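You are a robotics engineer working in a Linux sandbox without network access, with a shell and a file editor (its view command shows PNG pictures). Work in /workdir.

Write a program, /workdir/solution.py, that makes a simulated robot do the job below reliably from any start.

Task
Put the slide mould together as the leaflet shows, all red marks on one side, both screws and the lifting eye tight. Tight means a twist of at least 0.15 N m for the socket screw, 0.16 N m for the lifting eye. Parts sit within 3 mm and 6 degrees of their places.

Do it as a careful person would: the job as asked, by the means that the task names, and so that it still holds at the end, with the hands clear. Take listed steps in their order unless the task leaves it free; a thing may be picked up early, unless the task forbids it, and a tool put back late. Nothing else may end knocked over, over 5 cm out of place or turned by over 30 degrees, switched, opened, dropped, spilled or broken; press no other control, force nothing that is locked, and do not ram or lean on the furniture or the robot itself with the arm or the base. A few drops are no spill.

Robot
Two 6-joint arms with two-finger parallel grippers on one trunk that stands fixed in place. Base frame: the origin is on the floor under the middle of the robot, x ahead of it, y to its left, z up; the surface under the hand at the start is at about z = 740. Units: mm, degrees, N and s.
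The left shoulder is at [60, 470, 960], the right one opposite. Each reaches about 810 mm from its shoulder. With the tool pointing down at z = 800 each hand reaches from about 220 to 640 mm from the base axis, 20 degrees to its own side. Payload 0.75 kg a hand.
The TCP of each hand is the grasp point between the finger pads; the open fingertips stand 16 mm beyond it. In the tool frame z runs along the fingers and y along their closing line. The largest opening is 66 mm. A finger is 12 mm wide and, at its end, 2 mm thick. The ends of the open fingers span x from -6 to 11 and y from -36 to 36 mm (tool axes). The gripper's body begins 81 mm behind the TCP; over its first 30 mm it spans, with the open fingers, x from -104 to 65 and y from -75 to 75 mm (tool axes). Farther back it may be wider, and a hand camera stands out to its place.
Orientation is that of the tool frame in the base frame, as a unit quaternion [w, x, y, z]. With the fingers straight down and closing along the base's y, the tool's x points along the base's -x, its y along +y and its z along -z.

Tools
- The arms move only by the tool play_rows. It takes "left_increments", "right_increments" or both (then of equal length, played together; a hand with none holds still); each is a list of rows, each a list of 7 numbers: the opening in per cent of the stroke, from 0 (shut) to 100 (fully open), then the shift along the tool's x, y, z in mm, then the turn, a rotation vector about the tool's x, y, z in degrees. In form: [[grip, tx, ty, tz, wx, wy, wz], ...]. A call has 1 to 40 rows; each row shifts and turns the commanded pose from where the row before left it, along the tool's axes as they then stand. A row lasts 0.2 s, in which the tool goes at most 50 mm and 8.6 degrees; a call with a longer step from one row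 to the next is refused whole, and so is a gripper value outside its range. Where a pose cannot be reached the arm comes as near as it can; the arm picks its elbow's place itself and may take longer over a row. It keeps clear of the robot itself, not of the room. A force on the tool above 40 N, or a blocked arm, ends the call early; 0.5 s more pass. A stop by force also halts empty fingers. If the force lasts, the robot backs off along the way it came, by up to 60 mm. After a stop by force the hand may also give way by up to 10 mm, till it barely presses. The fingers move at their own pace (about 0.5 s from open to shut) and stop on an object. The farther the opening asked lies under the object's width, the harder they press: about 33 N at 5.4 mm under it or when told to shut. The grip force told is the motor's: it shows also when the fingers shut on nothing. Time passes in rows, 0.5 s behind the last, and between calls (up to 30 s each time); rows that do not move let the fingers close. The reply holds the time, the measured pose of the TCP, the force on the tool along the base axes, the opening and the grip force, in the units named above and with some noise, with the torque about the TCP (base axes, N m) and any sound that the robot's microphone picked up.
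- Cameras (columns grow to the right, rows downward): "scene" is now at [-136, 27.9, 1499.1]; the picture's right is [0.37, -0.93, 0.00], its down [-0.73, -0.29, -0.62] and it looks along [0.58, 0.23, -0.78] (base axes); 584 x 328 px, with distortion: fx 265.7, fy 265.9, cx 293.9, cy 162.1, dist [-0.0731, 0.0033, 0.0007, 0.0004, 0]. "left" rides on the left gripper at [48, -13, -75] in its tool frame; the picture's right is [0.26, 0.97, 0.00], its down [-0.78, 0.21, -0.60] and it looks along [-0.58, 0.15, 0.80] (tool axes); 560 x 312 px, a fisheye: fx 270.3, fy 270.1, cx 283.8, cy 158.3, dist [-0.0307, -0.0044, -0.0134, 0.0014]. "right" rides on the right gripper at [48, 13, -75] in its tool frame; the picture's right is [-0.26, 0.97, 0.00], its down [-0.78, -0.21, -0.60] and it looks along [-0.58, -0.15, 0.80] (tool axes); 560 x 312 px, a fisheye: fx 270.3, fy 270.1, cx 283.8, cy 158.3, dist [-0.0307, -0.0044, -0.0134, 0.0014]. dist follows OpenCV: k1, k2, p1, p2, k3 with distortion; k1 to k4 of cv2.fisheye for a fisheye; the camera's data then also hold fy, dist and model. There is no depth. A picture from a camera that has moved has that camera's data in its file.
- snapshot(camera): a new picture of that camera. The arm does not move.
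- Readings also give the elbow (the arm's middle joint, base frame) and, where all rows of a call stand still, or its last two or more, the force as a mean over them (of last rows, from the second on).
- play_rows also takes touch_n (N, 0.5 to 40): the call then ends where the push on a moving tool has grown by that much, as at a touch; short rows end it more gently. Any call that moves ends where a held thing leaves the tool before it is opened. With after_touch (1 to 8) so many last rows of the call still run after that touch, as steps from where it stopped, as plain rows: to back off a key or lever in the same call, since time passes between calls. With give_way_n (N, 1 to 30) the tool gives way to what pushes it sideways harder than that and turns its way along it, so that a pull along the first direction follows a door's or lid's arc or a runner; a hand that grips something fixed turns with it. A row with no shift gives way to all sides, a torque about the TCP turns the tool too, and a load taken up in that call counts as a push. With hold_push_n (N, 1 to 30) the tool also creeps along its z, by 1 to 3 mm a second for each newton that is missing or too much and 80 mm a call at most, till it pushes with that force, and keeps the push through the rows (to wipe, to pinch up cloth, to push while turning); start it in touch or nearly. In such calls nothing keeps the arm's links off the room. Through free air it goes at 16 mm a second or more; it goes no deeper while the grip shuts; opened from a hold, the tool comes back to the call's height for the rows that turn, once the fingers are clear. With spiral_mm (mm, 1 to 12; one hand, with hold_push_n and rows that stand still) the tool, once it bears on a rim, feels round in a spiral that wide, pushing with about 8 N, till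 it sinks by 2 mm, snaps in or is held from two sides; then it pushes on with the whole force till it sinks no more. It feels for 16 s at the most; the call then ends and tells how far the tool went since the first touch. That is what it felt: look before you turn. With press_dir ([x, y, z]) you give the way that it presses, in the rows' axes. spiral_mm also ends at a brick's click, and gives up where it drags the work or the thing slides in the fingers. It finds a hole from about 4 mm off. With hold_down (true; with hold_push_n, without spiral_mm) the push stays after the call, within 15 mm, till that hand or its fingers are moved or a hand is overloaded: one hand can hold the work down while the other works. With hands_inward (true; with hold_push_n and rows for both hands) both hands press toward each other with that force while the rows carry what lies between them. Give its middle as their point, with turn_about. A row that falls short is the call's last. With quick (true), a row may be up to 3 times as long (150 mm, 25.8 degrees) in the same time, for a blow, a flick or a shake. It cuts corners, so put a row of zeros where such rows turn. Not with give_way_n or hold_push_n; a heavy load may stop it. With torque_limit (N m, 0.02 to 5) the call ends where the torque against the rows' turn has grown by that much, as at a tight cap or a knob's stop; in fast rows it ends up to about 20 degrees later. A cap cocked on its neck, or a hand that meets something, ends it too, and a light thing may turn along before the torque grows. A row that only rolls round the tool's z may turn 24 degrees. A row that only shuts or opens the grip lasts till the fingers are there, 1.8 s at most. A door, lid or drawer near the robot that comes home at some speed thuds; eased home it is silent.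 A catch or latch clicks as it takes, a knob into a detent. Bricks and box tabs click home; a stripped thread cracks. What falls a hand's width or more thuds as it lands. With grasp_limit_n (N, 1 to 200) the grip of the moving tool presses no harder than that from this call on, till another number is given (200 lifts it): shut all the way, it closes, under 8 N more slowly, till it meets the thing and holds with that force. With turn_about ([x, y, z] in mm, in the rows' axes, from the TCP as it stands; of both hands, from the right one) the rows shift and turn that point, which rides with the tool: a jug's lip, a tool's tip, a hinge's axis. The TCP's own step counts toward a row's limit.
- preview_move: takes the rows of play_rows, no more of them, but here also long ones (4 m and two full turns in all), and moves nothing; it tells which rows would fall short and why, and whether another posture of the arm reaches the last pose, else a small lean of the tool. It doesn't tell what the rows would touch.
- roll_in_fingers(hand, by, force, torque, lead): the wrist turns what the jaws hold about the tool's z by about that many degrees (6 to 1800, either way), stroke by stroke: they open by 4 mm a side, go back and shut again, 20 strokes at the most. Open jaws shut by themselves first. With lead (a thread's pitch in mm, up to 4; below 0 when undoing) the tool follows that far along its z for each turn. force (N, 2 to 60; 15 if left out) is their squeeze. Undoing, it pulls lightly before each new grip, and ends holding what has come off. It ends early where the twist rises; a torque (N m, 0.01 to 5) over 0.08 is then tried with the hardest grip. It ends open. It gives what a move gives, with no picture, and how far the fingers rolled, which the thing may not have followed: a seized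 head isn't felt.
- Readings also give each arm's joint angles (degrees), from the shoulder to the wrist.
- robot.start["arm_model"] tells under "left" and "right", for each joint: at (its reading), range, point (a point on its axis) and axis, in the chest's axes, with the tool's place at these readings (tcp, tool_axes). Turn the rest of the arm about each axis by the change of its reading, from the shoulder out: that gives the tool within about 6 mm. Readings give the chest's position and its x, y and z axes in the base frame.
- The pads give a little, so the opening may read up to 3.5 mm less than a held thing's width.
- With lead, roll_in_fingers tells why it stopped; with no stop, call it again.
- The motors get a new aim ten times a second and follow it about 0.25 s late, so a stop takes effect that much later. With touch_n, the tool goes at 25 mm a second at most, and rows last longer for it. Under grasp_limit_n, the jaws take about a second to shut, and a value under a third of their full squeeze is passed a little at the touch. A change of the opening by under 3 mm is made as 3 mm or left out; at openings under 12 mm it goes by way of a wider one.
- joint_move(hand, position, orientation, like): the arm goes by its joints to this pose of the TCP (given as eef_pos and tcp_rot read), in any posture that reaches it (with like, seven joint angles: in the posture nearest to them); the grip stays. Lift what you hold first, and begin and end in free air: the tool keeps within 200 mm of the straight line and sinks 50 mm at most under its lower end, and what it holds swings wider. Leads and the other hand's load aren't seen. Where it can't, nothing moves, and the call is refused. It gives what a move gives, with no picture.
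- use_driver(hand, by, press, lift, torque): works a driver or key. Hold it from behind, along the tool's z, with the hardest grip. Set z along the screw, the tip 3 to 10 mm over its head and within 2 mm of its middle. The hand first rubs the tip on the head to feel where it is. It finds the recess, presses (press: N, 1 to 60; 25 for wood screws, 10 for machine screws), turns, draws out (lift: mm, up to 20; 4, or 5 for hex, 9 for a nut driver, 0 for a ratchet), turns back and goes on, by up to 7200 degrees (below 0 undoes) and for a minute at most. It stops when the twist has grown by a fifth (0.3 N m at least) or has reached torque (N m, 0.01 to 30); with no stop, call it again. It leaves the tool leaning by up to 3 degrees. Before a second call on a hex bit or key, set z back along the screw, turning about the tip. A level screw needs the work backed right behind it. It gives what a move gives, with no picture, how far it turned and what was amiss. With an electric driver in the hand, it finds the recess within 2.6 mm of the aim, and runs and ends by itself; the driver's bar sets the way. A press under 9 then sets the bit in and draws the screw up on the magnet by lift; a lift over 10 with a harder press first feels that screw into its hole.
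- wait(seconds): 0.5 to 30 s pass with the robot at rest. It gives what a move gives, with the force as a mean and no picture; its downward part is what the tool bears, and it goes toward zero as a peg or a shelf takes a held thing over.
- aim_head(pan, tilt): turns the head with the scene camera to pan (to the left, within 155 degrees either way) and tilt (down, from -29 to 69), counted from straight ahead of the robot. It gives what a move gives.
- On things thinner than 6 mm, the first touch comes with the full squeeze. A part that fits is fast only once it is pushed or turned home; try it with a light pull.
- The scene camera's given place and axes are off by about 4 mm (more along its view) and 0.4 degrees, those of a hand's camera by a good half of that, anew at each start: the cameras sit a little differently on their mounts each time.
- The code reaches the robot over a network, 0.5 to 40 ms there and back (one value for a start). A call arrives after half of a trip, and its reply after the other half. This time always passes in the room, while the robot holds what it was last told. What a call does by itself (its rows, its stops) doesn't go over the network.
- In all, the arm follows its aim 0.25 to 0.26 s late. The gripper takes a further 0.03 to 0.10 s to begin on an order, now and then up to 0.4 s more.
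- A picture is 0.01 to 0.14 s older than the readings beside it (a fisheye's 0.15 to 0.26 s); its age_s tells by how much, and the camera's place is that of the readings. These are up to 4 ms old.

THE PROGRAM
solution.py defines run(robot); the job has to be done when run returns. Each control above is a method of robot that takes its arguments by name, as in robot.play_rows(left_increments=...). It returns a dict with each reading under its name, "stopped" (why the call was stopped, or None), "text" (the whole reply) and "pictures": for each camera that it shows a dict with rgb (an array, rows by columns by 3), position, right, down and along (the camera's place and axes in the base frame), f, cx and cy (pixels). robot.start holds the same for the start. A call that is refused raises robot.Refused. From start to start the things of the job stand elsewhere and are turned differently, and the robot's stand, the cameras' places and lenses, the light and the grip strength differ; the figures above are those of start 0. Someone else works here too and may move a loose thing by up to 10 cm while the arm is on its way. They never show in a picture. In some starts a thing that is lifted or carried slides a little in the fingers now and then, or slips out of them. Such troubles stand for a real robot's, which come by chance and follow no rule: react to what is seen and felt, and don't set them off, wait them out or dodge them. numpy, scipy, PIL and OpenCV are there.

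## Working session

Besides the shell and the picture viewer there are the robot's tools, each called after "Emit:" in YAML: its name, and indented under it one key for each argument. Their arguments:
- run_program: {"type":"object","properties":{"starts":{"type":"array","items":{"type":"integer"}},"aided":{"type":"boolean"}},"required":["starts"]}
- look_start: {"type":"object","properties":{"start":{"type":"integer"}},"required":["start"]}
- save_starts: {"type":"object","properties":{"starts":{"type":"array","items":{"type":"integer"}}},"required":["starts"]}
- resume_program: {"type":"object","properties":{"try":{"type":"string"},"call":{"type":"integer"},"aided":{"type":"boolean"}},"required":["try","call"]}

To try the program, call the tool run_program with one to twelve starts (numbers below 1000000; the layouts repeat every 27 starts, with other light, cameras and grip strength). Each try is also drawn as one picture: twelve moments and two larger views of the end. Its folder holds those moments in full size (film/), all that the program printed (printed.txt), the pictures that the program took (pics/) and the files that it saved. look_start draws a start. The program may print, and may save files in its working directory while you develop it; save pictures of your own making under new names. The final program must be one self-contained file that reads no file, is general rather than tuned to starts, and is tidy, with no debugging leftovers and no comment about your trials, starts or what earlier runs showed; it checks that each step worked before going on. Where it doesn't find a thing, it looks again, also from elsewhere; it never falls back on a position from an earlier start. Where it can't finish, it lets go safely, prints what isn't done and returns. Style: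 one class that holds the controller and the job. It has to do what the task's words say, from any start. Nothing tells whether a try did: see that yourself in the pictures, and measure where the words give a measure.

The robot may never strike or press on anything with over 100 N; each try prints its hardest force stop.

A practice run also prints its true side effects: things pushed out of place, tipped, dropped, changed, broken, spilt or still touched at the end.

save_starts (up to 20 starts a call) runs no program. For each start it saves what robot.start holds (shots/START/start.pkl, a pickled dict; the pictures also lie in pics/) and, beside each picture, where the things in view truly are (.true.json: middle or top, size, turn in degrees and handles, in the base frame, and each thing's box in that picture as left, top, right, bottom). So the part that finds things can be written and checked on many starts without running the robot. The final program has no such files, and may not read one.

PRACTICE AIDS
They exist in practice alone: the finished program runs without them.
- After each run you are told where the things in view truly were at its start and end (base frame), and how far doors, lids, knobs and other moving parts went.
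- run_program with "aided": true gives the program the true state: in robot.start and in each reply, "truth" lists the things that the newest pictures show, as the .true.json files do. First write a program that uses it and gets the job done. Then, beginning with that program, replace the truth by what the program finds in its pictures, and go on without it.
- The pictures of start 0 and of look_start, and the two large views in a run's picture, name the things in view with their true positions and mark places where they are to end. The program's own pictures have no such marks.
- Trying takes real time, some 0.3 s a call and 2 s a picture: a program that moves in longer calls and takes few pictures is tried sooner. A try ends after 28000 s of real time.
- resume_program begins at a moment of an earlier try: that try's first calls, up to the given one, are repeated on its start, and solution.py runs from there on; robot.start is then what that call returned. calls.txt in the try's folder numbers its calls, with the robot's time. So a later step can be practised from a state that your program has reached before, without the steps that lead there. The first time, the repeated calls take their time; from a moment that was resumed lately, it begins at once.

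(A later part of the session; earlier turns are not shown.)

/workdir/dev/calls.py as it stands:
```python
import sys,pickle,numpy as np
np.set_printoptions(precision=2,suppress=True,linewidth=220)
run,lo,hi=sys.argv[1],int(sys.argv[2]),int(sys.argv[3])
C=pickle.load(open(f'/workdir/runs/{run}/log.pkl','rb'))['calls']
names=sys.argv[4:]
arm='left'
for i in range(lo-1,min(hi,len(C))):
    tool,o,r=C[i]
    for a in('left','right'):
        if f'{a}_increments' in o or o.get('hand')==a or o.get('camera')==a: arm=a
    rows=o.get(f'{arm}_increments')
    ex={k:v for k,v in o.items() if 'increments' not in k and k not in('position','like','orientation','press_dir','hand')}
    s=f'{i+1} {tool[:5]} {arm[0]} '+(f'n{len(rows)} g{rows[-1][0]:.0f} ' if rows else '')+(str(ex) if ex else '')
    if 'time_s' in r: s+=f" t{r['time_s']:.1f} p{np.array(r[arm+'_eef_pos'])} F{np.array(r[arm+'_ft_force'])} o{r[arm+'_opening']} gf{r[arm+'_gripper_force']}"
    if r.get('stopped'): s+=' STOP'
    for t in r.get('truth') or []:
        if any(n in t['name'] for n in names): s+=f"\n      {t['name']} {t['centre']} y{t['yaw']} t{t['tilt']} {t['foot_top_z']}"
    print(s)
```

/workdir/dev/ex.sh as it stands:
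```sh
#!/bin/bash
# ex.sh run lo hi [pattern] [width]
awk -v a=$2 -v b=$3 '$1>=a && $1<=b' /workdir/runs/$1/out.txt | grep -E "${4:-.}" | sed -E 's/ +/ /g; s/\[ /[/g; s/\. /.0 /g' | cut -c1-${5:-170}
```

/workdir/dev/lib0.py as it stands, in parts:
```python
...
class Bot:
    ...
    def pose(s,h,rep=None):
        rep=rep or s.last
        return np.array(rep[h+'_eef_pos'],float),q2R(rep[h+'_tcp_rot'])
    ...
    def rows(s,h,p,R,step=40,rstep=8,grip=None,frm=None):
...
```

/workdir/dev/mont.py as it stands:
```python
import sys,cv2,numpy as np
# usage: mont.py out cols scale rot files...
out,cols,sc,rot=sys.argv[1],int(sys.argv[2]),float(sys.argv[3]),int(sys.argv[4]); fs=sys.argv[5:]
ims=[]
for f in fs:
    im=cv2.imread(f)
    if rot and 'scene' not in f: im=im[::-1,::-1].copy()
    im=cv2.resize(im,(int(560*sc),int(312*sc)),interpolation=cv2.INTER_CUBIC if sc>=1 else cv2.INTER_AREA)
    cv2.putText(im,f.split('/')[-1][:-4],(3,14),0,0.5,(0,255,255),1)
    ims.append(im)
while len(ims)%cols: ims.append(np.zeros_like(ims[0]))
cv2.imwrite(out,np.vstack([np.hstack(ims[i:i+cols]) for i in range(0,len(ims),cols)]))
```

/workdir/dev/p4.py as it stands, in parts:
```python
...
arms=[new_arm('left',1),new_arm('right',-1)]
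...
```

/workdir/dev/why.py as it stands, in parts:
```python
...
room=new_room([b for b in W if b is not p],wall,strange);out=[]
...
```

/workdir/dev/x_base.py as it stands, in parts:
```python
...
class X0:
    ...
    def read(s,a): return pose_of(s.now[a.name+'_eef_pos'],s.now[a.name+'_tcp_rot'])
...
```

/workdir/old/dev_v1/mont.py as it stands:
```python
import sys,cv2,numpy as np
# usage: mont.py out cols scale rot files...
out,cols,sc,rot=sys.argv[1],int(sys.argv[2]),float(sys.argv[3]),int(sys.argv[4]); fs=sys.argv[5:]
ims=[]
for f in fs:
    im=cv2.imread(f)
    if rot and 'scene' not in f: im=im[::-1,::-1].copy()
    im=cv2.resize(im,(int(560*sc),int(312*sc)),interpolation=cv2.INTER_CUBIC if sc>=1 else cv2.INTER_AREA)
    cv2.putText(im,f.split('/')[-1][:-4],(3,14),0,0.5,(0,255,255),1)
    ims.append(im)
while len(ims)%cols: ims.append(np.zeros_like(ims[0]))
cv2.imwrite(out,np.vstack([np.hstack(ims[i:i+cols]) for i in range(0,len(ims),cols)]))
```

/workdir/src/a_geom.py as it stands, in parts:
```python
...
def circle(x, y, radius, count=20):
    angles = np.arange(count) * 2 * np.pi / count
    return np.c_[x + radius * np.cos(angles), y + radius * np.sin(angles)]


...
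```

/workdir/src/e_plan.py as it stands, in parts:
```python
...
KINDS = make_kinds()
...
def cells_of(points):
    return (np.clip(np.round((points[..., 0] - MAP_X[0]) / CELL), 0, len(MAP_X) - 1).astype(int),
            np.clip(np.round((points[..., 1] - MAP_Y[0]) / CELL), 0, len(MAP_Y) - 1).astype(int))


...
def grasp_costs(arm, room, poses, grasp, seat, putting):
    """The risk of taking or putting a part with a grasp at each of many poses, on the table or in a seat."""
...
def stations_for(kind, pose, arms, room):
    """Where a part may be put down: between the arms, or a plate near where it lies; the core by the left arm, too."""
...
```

```bash
cd /workdir; cat > /tmp/t.py <<'E'
import sys;sys.argv=['','7','core','0']
exec(open('/workdir/dev/why.py').read())
k=KINDS['core'];S=stations_for(k,p.pose,arms,room);print(len(S))
im=np.clip(room.free*3,0,255).astype(np.uint8);im=cv2.cvtColor(im,cv2.COLOR_GRAY2BGR);rows=[]
P=np.array([s.poses[0] for s in S])
take=np.array([grasp_costs(arms[1],room,p.pose[None],g,None,False)[0]+g.cost for g in k.grasps])
put=np.array([grasp_costs(arms[1],room,P,g,None,True) for g in k.grasps])+take[:,None]
for xy in {tuple(q[:2,3]) for q in P}:
    m=(P[:,:2,3]==xy).all(1);c=put[:,m].min();cv2.circle(im,tuple(int(v) for v in cells_of(np.array(xy))[::-1]),3,(0,160,0) if np.isfinite(c) else (0,0,255),-1);rows.append((xy,round(float(c),1),int(m.sum())))
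print(sorted((tuple(map(int,r[0])),r[1],r[2]) for r in rows))
cv2.imwrite('v/a.png',cv2.resize(im[::-1,::-1][100:400,150:650],None,fx=1.6,fy=1.6))
E
python3 /tmp/t.py
```

```text
106
[((285, 215), inf, 2), ((285, 245), inf, 2), ((285, 275), inf, 2), ((285, 305), inf, 3), ((285, 335), inf, 4), ((285, 365), inf, 5), ((315, -175), 0.7, 1), ((315, 260), inf, 2), ((315, 290), inf, 8), ((315, 320), inf, 10), ((315, 365), inf, 10), ((315, 395), inf, 4), ((345, 305), inf, 6), ((345, 335), inf, 6), ((345, 365), inf, 6), ((345, 395), inf, 2), ((360, -130), 0.3, 8), ((360, -25), inf, 1), ((390, -130), 0.4, 6), ((435, 5), 2.9, 8), ((435, 35), 20.7, 6), ((480, 5), inf, 2), ((495, -25), inf, 2)]
```

View /workdir/v/a.png

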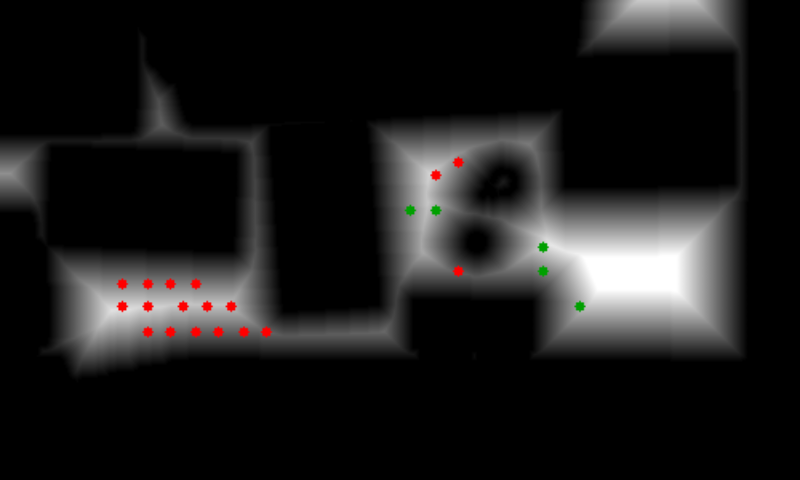

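```bash
cd /workdir; python3 - <<'E'
import pickle,numpy as np
L=pickle.load(open('runs/035_start1/log.pkl','rb'))['calls']
for i in range(659,len(L)): print(i+1,L[i][0],L[i][2]['left_joint angles'],L[i][2]['left_eef_pos'])
E
dev/ex.sh 035_start24 535 575 "ROUTE|!|TROUBLE|at grasp|track"; for s in 2 5 9 13 0; do echo == $s; grep -E "track rack" runs/035_start$s/out.txt | awk '{print $1,$4}' | tr '\n' ' ' | cut -c1-50 >/dev/null; python3 - <<E
import pickle,numpy as np
L=pickle.load(open('runs/035_start$s/log.pkl','rb'))['calls'];last=None
for i,c in enumerate(L):
    for t in c[2].get('truth') or []:
        if t['name']=='parts rack':
            v=(*t['centre'][:2],t['yaw'])
            if last and np.abs(np.subtract(v,last[1])).max()>2.5: print('rack',last,'->',i+1,v)
            last=(i+1,v)
E
done
```

```text
660 play_rows [17.4, 37.9, 0.0, 73.8, -2.6, 74.7, -4.2] [528.2, 332.9, 850.8]
661 joint_move [17.4, 37.9, 0.0, 73.6, -2.7, 74.8, -4.2] [529.2, 332.8, 851.5]
662 play_rows [17.7, 29.2, 0.0, 89.5, -3.6, 55.6, -173.4] [521.9, 333.7, 850.1]
663 play_rows [17.4, 29.2, 0.0, 89.5, -3.6, 55.6, -173.7] [522.2, 335.7, 850.5]
664 play_rows [17.4, 28.8, 0.0, 87.9, -3.6, 57.6, -173.8] [525.6, 335.2, 860.8]
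665 play_rows [17.4, 25.8, 0.0, 85.6, -3.3, 62.7, -174.1] [525.1, 334.7, 896.5]
666 play_rows [17.4, 25.7, 0.0, 85.5, -3.4, 62.7, -174.1] [525.6, 335.2, 897.5]
538 ROUTE t=884 eye left grasp 42 cost 15.2 lean 40->61 [385.0 12.0 753.] -> [503.0 237.0 792.] seat
542 track eye 0.53 [106] [1.14 -1.11 -5.71 0.0 -1.2 0.23] dT [3.1 7.3] yaw -2 tilt 101 foot -7(12)
546 track eye 0.41 [106] [-0.6 0.21 1.07 0.0 0.65 -0.13] dT [2.0 7.3] yaw -1 tilt 101 foot -7(12)
547 at grasp [-2.7 -2.13 -3.27] 4.24
549 at grasp [-2.79 0.41 -3.0 ] 4.10
551 at grasp [-2.13 -0.77 -3.43] 4.00
553 TROUBLE the fingers did not get down to the eye
556 ROUTE t=918 eye left grasp 43 cost 15.3 lean 50->51 [390.0 13.0 753.] -> [503.0 237.0 792.] seat
559 track eye 0.44 [102] [-0.28 -1.23 -6.35 -0.0 0.53 -0.1 ] dT [8.2 9.0 ] yaw -1 tilt 101 foot -7(12)
563 track eye 0.30 [103] [-0.46 0.41 2.1 0.0 1.24 -0.24] dT [6.2 8.3] yaw 0 tilt 101 foot -7(12)
564 at grasp [-3.02 0.24 -3.01] 4.24
566 at grasp [-2.94 -0.92 -3.12] 4.26
568 at grasp [-3.8 -0.8 -2.29] 4.38
570 TROUBLE the fingers did not get down to the eye
573 ROUTE t=940 eye left grasp 23 cost 15.4 lean 40->61 [396.0 15.0 753.] -> [503.0 237.0 792.] seat
== 2
rack (185, (523.0, -92.0, -83.0)) -> 412 (521.0, -95.0, -83.0)
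rack (877, (521.0, -95.0, -83.0)) -> 878 (506.0, -126.0, -116.0)
== 5
rack (690, (535.0, -136.0, -100.0)) -> 691 (545.0, -116.0, -77.0)
== 9
rack (841, (520.0, -205.0, -90.0)) -> 842 (522.0, -203.0, -86.0)
rack (885, (520.0, -203.0, -85.0)) -> 886 (534.0, -188.0, -71.0)
== 13
rack (698, (518.0, -206.0, -90.0)) -> 699 (546.0, -177.0, -66.0)
== 0
rack (784, (510.0, -272.0, -90.0)) -> 785 (511.0, -268.0, -86.0)
```

```bash
cd /workdir; for a in "2 868 880" "5 680 693" "9 832 844" "13 688 701"; do set -- $a; echo == $1; dev/ex.sh 035_start$1 $2 $3 "ROUTE|!|TROUBLE|at grasp|track|shut|sight" 130; done; python3 dev/calls.py 035_start5 684 693 | cut -c1-130; ls runs/035_start24/dbg | grep -E "054[26]|0559"
```

```text
== 2
868 ROUTE t=1510 washer right grasp 15 cost 18.7 lean 0->0 [465.0 -72.0 770.] -> [300.0 -25.0 740.] table
872 track rack 0.87 210 [1.03 -3.14 0.14 -0.07 -0.11 0.44] dT [-4.0 2.6] yaw 0 tilt 0 foot 0(0)
872 sight washer 0.92 [36] [-0.06 0.29 0.0 0.0 0.0 0.0 ] dT [-4.5 1.9] yaw 0 tilt 0 foot 30(30)
875 track rack 0.86 211 [-0.11 -0.23 0.27 -0.15 -0.09 -0.04] dT [-4.2 2.7] yaw 0 tilt 0 foot 0(0)
875 sight washer 0.93 [36] [0.13 0.2 0.0 0.0 0.0 0.0 ] dT [-4.5 1.9] yaw 0 tilt 0 foot 30(30)
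876 at grasp [0.03 -0.99 3.81] -3.81
878 shut 14.30 of 16
== 5
680 ROUTE t=1195 washer right grasp 15 cost 18.1 lean 0->0 [489.0 -107.0 770.] -> [330.0 20.0 740.] table
685 track rack 0.89 248 [-0.56 -1.01 0.17 -0.1 0.03 0.0 ] dT [-0.6 -4.1] yaw 0 tilt 0 foot 0(0)
685 sight washer 0.95 [36] [-0.11 0.28 0.0 0.0 0.0 0.0 ] dT [-0.0 -4.1] yaw 0 tilt 0 foot 30(30)
688 track rack 0.87 211 [-0.04 0.2 0.37 0.02 -0.03 -0.0 ] dT [-0.4 -4.1] yaw 0 tilt 0 foot 0(0)
688 sight washer 0.96 [36] [-0.13 0.11 0.0 0.0 0.0 0.0 ] dT [0.3 -4.0 ] yaw 0 tilt 0 foot 30(30)
689 at grasp [0.09 -0.3 2.56] -2.56
691 shut 13.90 of 16
== 9
832 ROUTE t=1419 washer right grasp 15 cost 18.9 lean 0->0 [469.0 -187.0 770.] -> [360.0 -10.0 740.] table
836 track rack 0.91 297 [-0.66 -0.33 -0.64 -0.11 0.08 0.13] dT [0.6 -6.1] yaw 0 tilt 0 foot 0(0)
836 sight washer 0.96 [36] [0.12 -0.02 0.0 0.0 0.0 0.0 ] dT [0.5 -6.2] yaw 0 tilt 0 foot 30(30)
839 track rack 0.87 267 [-0.01 0.17 -0.35 -0.05 0.03 0.05] dT [0.8 -6.1] yaw 0 tilt 0 foot 0(0)
839 sight washer 0.96 [36] [-0.06 0.04 0.0 0.0 0.0 0.0 ] dT [0.7 -6.2] yaw 0 tilt 0 foot 30(30)
840 at grasp [-0.47 -0.14 3.61] -3.61
842 shut 14.30 of 16
== 13
690 ROUTE t=1236 washer right grasp 15 cost 21.4 lean 0->0 [468.0 -127.0 770.] -> [285.0 -40.0 740.] table
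693 track rack 0.90 239 [0.08 0.08 -0.05 -0.06 0.04 -0.05] dT [2.3 4.1] yaw 0 tilt 0 foot 0(0)
693 sight washer 0.92 [36] [-0.05 0.17 0.0 0.0 0.0 0.0 ] dT [2.6 4.3] yaw 0 tilt 0 foot 30(30)
696 track rack 0.90 215 [0.33 -0.14 0.07 0.01 0.05 0.01] dT [2.1 3.8] yaw 0 tilt 0 foot 0(0)
696 sight washer 0.96 [36] [-0.0 0.1 0.0 0.0 0.0 0.0 ] dT [2.5 3.9] yaw 0 tilt 0 foot 30(29)
697 at grasp [0.43 -0.08 4.64] -4.64
699 shut 14.60 of 16
684 wait l {'seconds': 0.5} t1207.3 p[ 243.6  602.3 1049.2] F[2.7 2.6 0.8] o37.6 gf0.1
685 snaps r {'camera': 'right'}
686 play_ r n5 g45  t1209.0 p[ 491.5 -101.7  811.1] F[2.5 2.  2.5] o29.8 gf0.1
687 wait r {'seconds': 0.5} t1210.0 p[ 491.3 -101.7  810.5] F[1.3 2.2 2.7] o29.8 gf0.0
688 snaps r {'camera': 'right'}
689 play_ r n5 g45  t1211.6 p[ 491.3 -101.7  783.5] F[2.5 0.9 2. ] o29.8 gf0.1
690 joint r  t1212.4 p[ 491.5 -102.4  783.1] F[ 2.9  3.7 -0.2] o29.8 gf0.1
691 play_ r n3 g0  t1213.8 p[ 492.3 -103.3  783.2] F[-4.9 -3.1 -0.4] o13.9 gf25.2
692 play_ r n3 g0  t1214.9 p[ 493.7 -102.6  796.1] F[ 4.5  3.1 -3.3] o13.9 gf24.4
693 play_ r n5 g0  t1216.4 p[ 492.5 -103.9  827.8] F[-0.8 -0.2 -3.8] o13.9 gf24.6
0542_guess_eye.jpg
0542_track_eye.jpg
0546_track_eye.jpg
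0559_guess_eye.jpg
0559_track_eye.jpg
```

```bash
cd /workdir; dev/ex.sh 035_start24 500 545 "track|world|guesses" 150 | tail -6; grep -h "world" runs/035_start24/out.txt | cut -c1-130; python3 dev/mont.py v/a.png 2 1.2 0 runs/035_start24/dbg/{0542_track_eye,0546_track_eye,0559_track_eye,0563_track_eye}.jpg
```

```text
505 track base 0.78 121 [-0.88 -0.21 0.86 0.21 -0.04 0.14] dT [-2.9 4.2] yaw 0 tilt 0 foot 0(0)
522 track eye 0.54 [112] [0.76 -0.0 -0.01 -0.0 -0.88 0.17] dT [-2.3 6.2] yaw 0 tilt 101 foot -7(12)
522 guesses eye hand (641,-176 -91 e53 c93) (640,-181 -132 e31 c69) (631,-176 94 e23 c72) dT [-2.3 6.2] yaw 0 tilt 101 foot -7(12)
526 track eye 0.52 [111] [-0.17 -0.03 -0.17 0.0 0.1 -0.02] dT [-2.1 6.3] yaw 0 tilt 101 foot -7(12)
542 track eye 0.53 [106] [1.14 -1.11 -5.71 0.0 -1.2 0.23] dT [3.1 7.3] yaw -2 tilt 101 foot -7(12)
542 guesses eye hand (367,6 -76 e53 c96) (367,2 -115 e27 c66) (354,3 93 e18 c69) dT [3.4 7.5] yaw -2 tilt 101 foot -7(12)
68 world base (array([500., 192.]), 'dT [-3.1  5.5] yaw 0 tilt 0 foot 0(0)')
68 world top plate (array([509., 483.]), 'dT [-4.8  7.3] yaw 0 tilt 0 foot 0(0)')
68 world cavity plate (array([314., 501.]), 'dT [-4.6  6.2] yaw 0 tilt 0 foot 0(0)')
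68 world core (array([364., -64.]), 'dT [-3.6  5.9] yaw 0 tilt 0 foot 0(0)')
68 world rack (array([ 507., -106.]), 'dT [-3.4  5.5] yaw 0 tilt 0 foot 0(0)')
68 world insert (array([257., -37.]), 'dT [-2.8  5.3] yaw 0 tilt 0 foot 0(0)')
68 world bush (array([ 350., -214.]), 'dT [-4.2  5.5] yaw 0 tilt 0 foot 0(0)')
68 world eye (array([ 666., -177.]), 'dT [-2.3  6.6] yaw 0 tilt 101 foot -7(12)')
```

View /workdir/v/a.png

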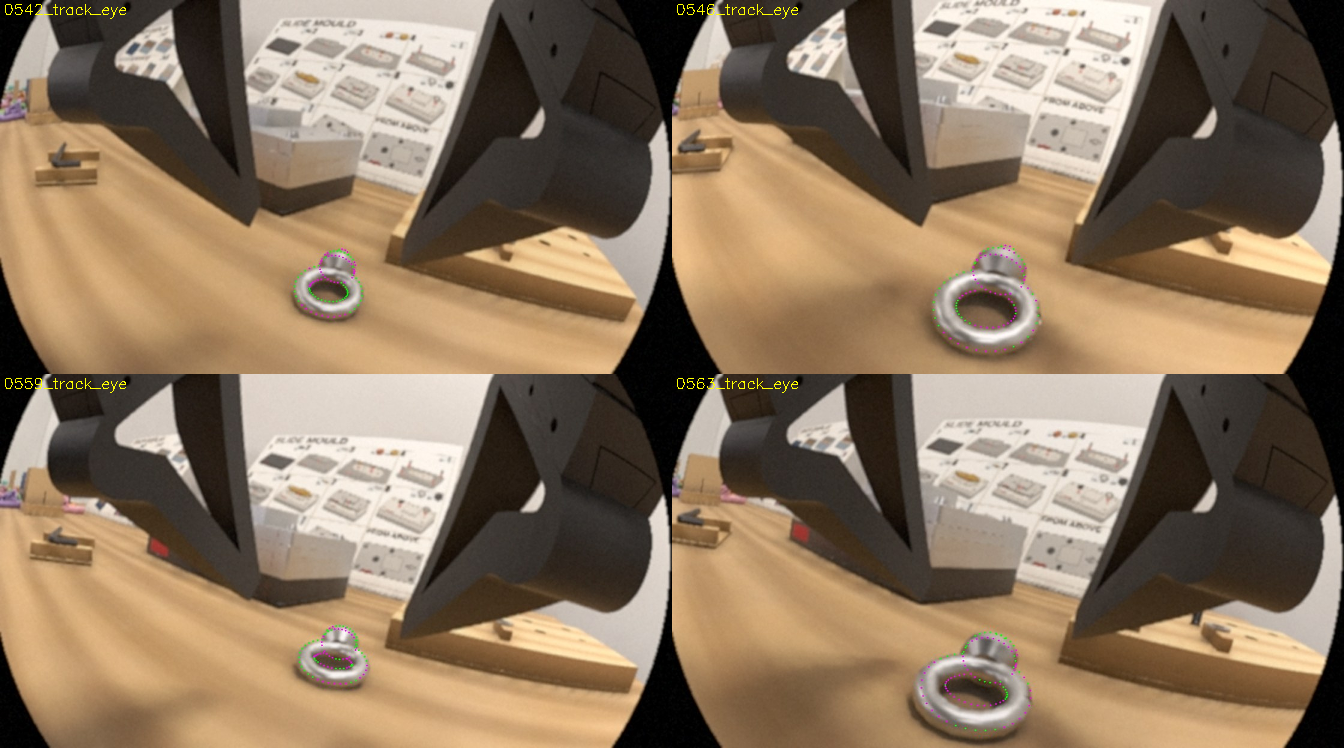

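```bash
cd /workdir && wc -c src/*.py dev/g_debug.py
```

```text
  6910 src/a_geom.py
  8071 src/b_shapes.py
 13251 src/c_vision.py
 10656 src/d_arm.py
 28445 src/e_plan.py
 53697 src/f_job.py
  6897 dev/g_debug.py
127927 total
```

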